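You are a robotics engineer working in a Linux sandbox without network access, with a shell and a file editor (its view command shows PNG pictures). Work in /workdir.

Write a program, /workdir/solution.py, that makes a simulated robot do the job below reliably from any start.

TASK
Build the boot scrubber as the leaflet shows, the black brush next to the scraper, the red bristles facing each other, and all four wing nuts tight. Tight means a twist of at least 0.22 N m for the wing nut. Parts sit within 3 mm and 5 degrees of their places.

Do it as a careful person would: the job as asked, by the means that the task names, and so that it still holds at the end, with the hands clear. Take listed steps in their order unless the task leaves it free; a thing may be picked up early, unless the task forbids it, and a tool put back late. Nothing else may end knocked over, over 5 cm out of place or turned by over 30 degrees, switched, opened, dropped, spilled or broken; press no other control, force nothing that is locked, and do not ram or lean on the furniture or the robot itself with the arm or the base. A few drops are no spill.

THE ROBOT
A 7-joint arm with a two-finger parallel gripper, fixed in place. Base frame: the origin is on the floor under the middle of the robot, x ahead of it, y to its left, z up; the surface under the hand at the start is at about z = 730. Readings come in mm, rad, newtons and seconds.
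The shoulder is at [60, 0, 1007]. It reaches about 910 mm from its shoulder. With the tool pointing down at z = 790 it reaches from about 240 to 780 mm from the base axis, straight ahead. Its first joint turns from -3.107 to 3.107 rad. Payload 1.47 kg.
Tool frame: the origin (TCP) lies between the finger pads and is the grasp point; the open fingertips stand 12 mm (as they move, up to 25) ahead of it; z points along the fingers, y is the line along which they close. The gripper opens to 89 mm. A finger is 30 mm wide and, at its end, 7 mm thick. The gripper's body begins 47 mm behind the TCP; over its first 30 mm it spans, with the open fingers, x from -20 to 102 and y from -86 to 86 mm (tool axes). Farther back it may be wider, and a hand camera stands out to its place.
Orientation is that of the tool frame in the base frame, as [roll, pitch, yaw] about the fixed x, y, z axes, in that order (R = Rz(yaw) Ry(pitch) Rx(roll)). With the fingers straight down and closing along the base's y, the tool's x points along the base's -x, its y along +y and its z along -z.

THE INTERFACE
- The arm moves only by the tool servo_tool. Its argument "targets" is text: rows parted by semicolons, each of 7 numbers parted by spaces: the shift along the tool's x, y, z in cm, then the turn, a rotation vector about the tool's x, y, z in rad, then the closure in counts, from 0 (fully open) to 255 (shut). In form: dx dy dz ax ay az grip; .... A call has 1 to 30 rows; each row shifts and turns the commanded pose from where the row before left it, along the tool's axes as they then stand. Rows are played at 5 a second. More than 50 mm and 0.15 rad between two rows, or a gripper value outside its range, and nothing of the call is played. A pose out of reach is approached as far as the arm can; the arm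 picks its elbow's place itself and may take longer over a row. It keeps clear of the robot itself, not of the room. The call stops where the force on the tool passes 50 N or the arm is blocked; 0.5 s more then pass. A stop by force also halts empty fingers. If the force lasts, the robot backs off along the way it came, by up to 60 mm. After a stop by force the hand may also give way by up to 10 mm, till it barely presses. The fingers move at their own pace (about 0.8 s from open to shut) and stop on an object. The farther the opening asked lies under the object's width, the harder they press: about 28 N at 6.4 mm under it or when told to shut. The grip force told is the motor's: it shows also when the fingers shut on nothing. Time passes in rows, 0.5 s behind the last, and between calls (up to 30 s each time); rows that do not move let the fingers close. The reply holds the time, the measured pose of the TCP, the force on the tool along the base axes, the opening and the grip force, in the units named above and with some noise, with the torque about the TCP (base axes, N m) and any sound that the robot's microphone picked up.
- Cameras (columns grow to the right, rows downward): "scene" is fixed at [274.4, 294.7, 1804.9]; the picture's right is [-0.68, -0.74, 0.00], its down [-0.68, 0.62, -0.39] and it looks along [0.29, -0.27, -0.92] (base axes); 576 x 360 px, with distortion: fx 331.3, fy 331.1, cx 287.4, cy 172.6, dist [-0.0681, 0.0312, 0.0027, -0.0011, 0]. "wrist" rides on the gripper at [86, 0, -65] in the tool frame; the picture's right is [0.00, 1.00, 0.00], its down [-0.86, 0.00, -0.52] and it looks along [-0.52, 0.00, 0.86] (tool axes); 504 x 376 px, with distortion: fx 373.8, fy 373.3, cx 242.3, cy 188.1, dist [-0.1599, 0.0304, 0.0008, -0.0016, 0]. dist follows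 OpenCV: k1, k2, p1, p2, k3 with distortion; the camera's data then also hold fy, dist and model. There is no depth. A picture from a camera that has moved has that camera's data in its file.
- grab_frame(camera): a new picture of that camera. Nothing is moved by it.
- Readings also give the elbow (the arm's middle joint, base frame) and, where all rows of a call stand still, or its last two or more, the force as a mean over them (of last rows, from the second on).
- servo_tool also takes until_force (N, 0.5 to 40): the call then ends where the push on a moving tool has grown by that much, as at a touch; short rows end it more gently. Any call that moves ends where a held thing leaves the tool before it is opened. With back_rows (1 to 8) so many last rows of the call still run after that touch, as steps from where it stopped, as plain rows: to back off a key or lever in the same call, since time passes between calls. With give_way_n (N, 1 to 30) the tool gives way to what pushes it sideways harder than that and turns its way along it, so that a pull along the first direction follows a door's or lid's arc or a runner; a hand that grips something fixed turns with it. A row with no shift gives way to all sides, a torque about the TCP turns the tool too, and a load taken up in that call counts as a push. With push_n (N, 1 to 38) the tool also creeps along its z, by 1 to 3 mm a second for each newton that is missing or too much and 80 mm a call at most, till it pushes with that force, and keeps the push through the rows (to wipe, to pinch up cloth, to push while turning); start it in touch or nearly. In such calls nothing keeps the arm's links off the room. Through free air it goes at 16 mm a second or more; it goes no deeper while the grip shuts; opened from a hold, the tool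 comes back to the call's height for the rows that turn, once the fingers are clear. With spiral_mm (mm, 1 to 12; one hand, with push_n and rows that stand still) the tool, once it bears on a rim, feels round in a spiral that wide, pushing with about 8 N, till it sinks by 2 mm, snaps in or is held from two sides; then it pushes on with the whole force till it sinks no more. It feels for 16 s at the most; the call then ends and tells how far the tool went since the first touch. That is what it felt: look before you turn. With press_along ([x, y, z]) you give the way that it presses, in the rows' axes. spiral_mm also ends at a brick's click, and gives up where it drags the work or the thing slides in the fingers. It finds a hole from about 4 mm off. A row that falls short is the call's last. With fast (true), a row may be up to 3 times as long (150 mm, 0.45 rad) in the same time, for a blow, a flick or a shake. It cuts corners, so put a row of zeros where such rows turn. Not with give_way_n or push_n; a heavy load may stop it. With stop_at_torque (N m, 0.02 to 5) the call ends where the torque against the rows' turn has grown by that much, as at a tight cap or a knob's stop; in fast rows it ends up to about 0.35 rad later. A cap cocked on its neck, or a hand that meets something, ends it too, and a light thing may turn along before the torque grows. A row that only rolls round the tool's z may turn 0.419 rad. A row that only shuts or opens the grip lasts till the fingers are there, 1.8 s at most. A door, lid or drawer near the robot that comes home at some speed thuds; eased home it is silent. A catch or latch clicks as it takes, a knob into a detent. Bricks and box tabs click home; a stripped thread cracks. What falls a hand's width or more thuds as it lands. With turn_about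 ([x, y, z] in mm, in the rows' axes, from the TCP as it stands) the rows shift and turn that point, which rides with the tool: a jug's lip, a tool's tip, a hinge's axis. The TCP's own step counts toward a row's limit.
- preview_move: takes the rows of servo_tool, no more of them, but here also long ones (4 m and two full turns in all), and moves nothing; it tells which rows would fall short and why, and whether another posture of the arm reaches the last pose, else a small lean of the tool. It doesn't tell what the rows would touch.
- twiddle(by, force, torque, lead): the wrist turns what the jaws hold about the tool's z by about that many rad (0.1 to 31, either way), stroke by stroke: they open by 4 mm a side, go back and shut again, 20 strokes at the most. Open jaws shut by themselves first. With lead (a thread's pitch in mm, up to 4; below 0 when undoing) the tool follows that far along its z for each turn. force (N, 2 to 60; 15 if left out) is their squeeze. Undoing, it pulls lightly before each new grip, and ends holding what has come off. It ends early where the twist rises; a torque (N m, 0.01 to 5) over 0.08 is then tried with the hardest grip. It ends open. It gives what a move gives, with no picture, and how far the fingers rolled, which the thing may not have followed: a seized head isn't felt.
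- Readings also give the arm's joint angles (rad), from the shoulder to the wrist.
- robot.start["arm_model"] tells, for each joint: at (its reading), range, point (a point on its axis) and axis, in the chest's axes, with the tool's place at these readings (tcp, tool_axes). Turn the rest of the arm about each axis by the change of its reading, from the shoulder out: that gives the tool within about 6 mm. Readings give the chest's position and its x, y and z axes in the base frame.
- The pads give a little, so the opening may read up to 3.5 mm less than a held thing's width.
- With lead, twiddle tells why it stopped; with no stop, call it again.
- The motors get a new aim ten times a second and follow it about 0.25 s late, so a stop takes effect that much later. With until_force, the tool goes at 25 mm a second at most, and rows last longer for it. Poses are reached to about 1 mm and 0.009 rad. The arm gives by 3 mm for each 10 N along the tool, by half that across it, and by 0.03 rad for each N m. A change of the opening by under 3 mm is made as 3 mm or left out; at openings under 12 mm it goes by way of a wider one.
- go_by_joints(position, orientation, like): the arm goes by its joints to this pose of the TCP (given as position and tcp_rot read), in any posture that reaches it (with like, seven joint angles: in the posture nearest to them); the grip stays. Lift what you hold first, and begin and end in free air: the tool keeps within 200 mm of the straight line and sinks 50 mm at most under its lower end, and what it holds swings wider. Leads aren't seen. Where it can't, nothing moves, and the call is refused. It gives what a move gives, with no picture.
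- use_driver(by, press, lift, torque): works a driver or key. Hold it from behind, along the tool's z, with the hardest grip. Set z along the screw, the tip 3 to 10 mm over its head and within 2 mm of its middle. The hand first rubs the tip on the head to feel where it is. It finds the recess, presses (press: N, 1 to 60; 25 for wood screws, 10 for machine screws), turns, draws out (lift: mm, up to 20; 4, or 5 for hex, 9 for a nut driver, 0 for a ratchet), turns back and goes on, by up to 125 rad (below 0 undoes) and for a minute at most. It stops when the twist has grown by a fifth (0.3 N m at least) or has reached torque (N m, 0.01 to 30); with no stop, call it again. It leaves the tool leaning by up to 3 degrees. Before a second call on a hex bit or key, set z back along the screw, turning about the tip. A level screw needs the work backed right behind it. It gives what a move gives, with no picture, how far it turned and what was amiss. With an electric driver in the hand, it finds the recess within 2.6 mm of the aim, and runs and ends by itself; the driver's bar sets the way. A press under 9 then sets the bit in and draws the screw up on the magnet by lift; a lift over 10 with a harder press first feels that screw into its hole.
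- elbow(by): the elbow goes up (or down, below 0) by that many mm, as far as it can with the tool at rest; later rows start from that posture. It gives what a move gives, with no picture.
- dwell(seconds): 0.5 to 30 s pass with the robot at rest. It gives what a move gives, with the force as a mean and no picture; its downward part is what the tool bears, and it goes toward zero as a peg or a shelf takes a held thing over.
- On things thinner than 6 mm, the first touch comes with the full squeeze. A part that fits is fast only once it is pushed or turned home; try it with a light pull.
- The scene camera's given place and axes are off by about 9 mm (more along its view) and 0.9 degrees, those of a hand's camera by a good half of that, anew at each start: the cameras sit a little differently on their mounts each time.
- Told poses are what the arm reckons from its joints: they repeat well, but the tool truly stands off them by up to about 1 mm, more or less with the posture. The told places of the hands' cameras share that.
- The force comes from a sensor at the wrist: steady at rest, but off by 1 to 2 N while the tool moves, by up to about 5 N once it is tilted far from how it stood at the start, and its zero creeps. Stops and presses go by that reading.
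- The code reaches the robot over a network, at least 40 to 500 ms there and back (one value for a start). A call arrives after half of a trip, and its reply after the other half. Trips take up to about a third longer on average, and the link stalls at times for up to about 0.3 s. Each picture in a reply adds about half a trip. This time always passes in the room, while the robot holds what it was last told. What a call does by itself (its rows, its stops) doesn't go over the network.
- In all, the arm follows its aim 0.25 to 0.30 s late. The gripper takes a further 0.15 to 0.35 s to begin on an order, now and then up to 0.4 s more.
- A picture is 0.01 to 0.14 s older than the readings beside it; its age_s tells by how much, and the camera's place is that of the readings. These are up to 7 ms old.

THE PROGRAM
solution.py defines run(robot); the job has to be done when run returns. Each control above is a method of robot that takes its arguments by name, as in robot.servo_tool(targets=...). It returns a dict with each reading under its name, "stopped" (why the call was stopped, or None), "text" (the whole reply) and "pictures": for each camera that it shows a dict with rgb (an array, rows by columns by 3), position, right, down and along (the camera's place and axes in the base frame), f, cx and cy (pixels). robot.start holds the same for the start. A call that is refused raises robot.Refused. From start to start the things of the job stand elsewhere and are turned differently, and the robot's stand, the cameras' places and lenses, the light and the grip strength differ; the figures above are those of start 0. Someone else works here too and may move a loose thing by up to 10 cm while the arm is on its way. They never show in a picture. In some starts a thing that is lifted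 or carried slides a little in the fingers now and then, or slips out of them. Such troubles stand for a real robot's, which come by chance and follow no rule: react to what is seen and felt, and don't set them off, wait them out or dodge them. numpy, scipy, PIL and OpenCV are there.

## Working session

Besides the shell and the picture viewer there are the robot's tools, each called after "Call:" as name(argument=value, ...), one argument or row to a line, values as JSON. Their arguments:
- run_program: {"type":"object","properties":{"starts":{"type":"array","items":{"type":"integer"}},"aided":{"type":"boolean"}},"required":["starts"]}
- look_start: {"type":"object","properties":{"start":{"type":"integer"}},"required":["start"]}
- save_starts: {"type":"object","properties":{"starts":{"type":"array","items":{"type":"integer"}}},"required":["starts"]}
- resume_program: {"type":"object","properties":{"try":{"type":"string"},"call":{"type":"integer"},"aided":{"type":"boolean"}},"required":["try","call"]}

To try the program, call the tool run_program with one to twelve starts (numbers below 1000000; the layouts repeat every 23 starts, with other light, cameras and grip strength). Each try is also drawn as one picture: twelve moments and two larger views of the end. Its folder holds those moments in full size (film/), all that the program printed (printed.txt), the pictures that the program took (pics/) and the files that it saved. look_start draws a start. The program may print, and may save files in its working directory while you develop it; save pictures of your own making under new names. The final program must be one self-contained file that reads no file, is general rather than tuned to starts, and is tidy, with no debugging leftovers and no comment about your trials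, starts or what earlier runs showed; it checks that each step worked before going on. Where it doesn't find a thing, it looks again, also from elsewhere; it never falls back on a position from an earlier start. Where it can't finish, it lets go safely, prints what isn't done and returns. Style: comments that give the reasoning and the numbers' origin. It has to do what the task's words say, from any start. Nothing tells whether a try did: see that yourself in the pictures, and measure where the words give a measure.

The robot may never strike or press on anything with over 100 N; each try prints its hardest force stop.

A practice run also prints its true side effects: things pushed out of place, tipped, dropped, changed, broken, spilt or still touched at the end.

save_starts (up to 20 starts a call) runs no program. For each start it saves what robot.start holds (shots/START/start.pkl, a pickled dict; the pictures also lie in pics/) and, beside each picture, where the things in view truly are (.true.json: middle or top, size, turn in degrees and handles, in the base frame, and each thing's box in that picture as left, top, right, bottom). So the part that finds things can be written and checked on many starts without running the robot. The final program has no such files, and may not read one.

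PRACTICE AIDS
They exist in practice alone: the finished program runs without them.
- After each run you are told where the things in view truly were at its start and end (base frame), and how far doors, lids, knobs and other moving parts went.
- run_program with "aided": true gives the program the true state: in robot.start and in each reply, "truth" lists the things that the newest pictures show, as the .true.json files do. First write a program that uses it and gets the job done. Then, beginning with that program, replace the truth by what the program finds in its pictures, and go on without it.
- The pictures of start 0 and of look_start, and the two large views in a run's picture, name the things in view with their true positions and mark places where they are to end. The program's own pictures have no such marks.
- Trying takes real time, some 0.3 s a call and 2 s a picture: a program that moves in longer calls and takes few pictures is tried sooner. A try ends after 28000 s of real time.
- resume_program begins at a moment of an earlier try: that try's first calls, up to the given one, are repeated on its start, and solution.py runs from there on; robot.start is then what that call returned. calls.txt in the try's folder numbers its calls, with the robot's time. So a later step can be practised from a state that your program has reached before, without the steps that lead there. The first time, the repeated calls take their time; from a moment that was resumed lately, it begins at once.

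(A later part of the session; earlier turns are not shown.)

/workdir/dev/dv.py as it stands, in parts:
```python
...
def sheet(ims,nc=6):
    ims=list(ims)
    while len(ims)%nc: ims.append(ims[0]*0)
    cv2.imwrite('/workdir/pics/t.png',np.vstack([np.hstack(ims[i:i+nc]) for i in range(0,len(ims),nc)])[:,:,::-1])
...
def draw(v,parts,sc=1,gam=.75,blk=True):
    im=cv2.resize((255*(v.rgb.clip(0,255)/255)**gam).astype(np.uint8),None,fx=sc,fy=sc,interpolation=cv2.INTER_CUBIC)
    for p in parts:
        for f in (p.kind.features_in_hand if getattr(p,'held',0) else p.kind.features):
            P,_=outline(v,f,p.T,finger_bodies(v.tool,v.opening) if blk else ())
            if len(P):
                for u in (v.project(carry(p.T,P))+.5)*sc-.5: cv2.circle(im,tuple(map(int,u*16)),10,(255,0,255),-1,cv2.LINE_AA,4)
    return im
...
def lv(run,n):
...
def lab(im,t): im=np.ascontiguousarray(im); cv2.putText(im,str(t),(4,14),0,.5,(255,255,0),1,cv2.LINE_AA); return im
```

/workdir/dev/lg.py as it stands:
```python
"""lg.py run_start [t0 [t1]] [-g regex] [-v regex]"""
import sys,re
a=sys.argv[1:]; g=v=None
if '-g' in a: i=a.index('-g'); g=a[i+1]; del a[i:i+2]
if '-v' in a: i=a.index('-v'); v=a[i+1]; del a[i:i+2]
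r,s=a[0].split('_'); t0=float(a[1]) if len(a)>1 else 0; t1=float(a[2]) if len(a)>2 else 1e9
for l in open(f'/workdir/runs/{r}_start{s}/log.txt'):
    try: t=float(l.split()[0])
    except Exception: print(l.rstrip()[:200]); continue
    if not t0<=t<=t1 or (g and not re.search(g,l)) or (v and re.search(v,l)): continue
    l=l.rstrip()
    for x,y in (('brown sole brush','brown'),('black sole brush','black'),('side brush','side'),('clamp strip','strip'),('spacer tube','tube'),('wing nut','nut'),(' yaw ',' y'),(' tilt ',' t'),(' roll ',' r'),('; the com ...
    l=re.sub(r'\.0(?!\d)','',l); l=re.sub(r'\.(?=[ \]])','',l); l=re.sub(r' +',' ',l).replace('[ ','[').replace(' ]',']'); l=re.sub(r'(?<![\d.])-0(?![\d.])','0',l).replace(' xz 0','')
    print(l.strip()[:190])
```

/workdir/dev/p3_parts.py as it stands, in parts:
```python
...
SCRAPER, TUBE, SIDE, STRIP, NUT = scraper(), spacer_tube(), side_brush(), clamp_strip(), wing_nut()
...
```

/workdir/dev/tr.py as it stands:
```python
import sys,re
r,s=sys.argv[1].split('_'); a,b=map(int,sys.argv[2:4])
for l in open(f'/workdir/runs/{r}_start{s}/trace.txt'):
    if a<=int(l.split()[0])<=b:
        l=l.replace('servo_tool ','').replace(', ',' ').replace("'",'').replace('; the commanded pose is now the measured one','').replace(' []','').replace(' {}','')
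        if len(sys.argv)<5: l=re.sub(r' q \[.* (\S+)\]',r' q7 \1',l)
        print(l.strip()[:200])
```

View /workdir/pics/t.png

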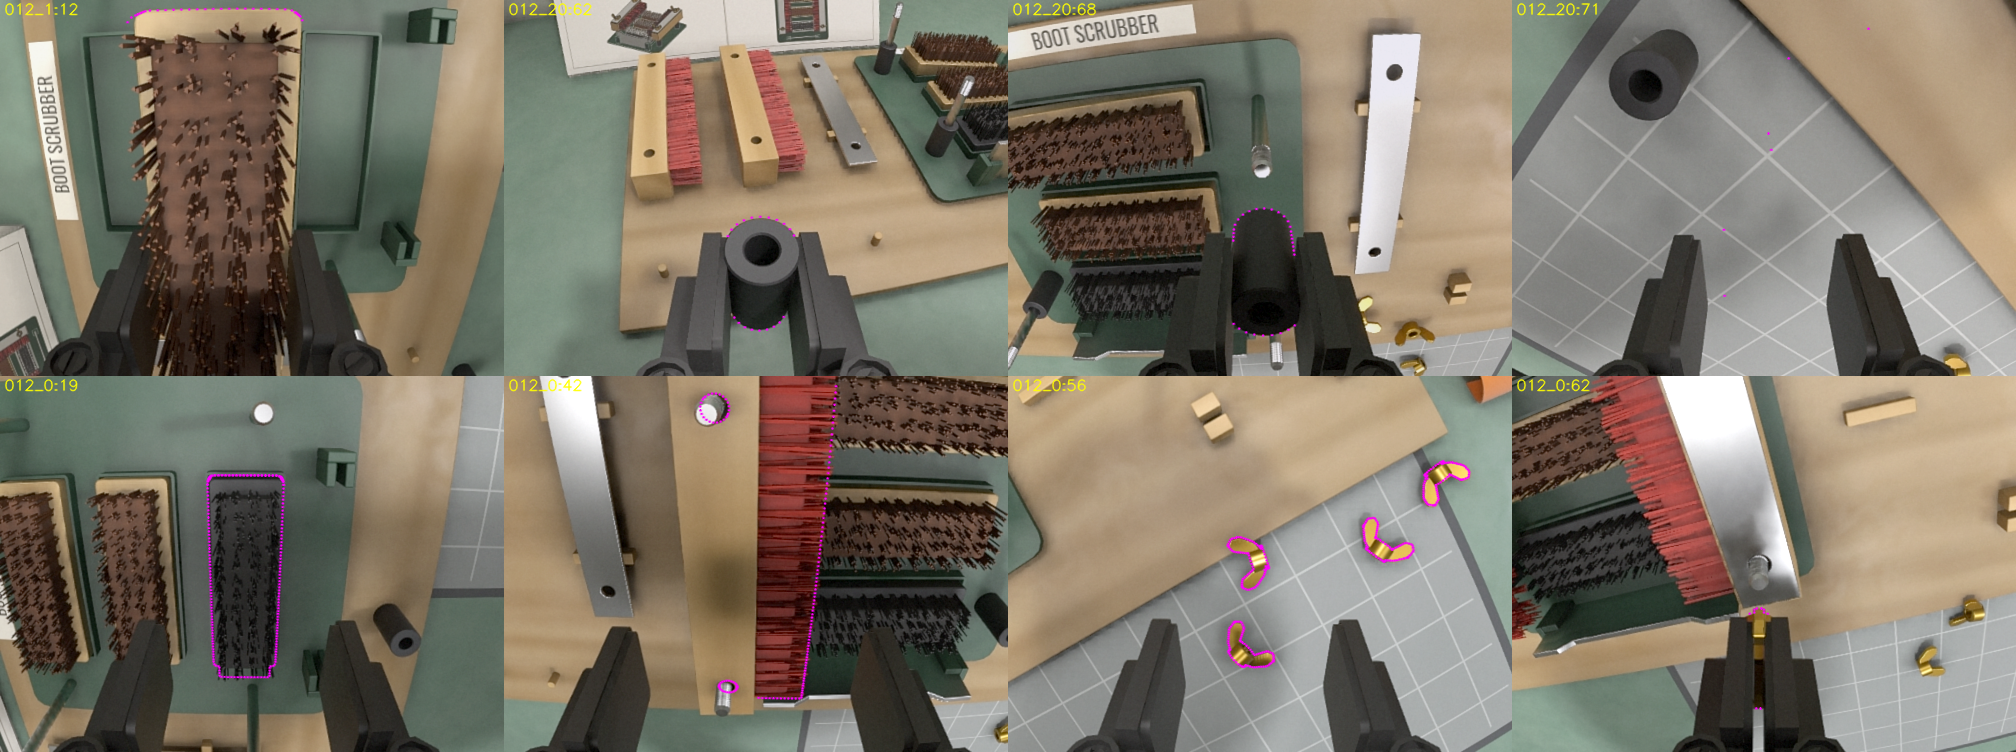

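```bash
cd /workdir/dev; python3 tr.py 012_0 24 31; python3 tr.py 012_0 280 288; python3 tr.py 012_0 318 325; python3 lg.py 012_0 -g 'end|shut|tighten'; python3 lg.py 012_20 -g 'end'; ls -la --time-style=full-iso ../runs/012_start0/log.txt ../runs/012_start0/v001.pkl
```

```text
24 56.9 go_by_joints  [684.8 -9.2 890.4] f [0.5 -0.1 -0.4] t [0.01 0.05 0.0] w 39.9 27.6 q7 1.56
26 59.3 4 [684.3 -8.2 799.7] f [0.2 0.0 -0.6] t [0.02 0.02 -0.01] w 39.9 27.1 q7 1.55
27 60.9 3 {until_force: 5} [684.1 -7.9 787.7] f [-0.1 0.0 -0.8] t [0.01 -0.01 -0.01] w 39.9 27.2 q7 1.55
28 63.5 8 {until_force: 3} [685.1 -7.7 781.3] f [0.4 -0.2 -0.3] t [0.04 0.03 0.0] w 39.9 27.4 q7 1.55
29 64.6 1 {until_force: 14} [685.6 -7.7 781.3] f [-1.5 -0.1 4.6] t [0.06 0.13 0.01] w 39.9 27.4 q7 1.55
30 66.6 1 [685.4 -7.7 781.3] f [0.3 -0.1 0.0] t [0.02 0.04 0.0] w 49.2 0.1 q7 1.55
31 68.4 4 [684.5 -7.8 885.9] f [0.1 -0.3 -0.6] t [0.05 0.01 -0.01] w 49.2 0.1 q7 1.55
280 546.7 1 {until_force: 14} [617.8 -101.4 865.5] f [0.2 -0.1 -0.3] t [0.0 0.03 -0.01] w 3.6 25.5 q7 0.09
281 548.3 1 [617.9 -101.4 865.1] f [0.5 0.0 -0.1] t [0.0 0.07 -0.01] w 12.9 0.1 q7 0.09
282 549.5 1 [617.8 -101.3 865.2] f [0.2 -0.1 -0.3] t [0.01 0.04 -0.01] w 12.9 0.1 q7 0.09
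283 551.3 1 [617.8 -101.3 865.3] f [0.6 0.1 -0.1] t [-0.01 0.1 -0.01] w 50.2 0.1 q7 0.09
284 553.2 1 [617.8 -101.3 865.3] f [0.3 -0.1 -0.2] t [0.01 0.04 -0.01] w 12.9 0.1 q7 0.09
285 556.4 9 {stop_at_torque: 0.1} [617.8 -101.0 864.3] f [-1.2 1.6 -0.5] t [0.03 0.03 0.02] w 13.2 0.6 q7 2.77
286 560.0 10 [617.7 -101.3 863.8] f [0.4 0.0 -0.3] t [0.0 0.07 -0.01] w 50.5 0.0 q7 -0.48
287 561.9 1 [617.7 -101.5 863.8] f [0.3 0.0 0.0] t [-0.01 0.05 -0.01] w 13.2 0.1 q7 -0.47
288 565.7 9 {stop_at_torque: 0.1} [616.7 -101.3 862.7] f [0.3 1.6 0.3] t [0.04 0.05 0.02] w 13.5 1.2 q7 2.74
318 657.3 9 {stop_at_torque: 0.1} [618.1 -101.3 856.1] f [-0.3 1.0 0.0] t [-0.01 0.08 0.01] w 12.9 0.3 q7 2.71
319 661.2 10 [618.0 -101.8 855.3] f [0.3 0.2 -0.3] t [-0.03 0.05 -0.01] w 49.5 0.0 q7 -0.52
320 663.1 1 [617.8 -101.9 856.1] f [1.0 0.2 1.3] t [0.02 0.09 -0.01] w 12.9 0.2 q7 -0.52
321 664.9 9 {stop_at_torque: 0.1} [617.5 -101.8 856.0] f [0.5 -0.5 0.7] t [-0.06 0.11 0.0] w 12.9 0.4 q7 0.43 stopped in row 4: the torque grew by the amount asked; the commanded p
322 666.6 1 [617.3 -101.6 856.0] f [-0.1 -0.3 0.0] t [0.02 0.04 0.0] w 7.6 27.6 q7 0.43
323 668.8 10 {stop_at_torque: 0.25} [617.2 -101.6 856.0] f [0.4 0.1 -0.5] t [0.0 0.07 0.08] w 7.9 27.7 q7 0.53 stopped in row 4: the torque grew by the amount asked; the commanded p
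324 670.5 1 [617.3 -101.6 856.1] f [0.4 0.0 -0.3] t [0.0 0.07 -0.01] w 49.5 0.1 q7 0.52
325 672.0 2 [617.2 -101.6 884.4] f [0.3 0.2 -0.4] t [-0.03 0.05 -0.01] w 49.5 0.1 q7 0.53
666.6 shut 7.6 f [-0.1 -0.3 0] t [2 4 0]
668.8 tighten 0.53 f [0.4 0.1 -0.5] t [0 7 8] w 7.9 row 4: the torque grew by the amount asked
864.3 shut 7.6 f [0.3 0.3 -0.4] t [-7 3 5]
865.7 tighten 0.65 f [0.2 0.1 -0.5] t [-4 4 -4] w 7.6 row 3: the torque grew by the amount asked
1054.3 shut 7.6 f [0.3 -0.6 -0.7] t [-2 5 7]
1057.3 tighten 0.4 f [0.2 0.1 -0.5] t [-2 3 3] w 7.6 row 5: the torque grew by the amount asked
1174.6 end 2225.69
970.7 end 1717.64
-rw-r--r-- 1 agent agent  26744 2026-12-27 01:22:58.027012894 +0000 ../runs/012_start0/log.txt
-rw-r--r-- 1 agent agent 571455 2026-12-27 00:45:58.263558720 +0000 ../runs/012_start0/v001.pkl
```

```bash
cd /workdir/dev; cat > t_.py <<'E'
from dv import *
ims=[]
for n in (71,72,73,76,77,74):
    v=lv('012_start20',n)
    ims+= [lab(draw(v,[p for p in v.parts if p.kind is TUBE]),n),np.uint8(np.dstack([v.score['black']*118]*3))]
sheet(ims,4)
E
python3 t_.py
```

```text
(no output)
```

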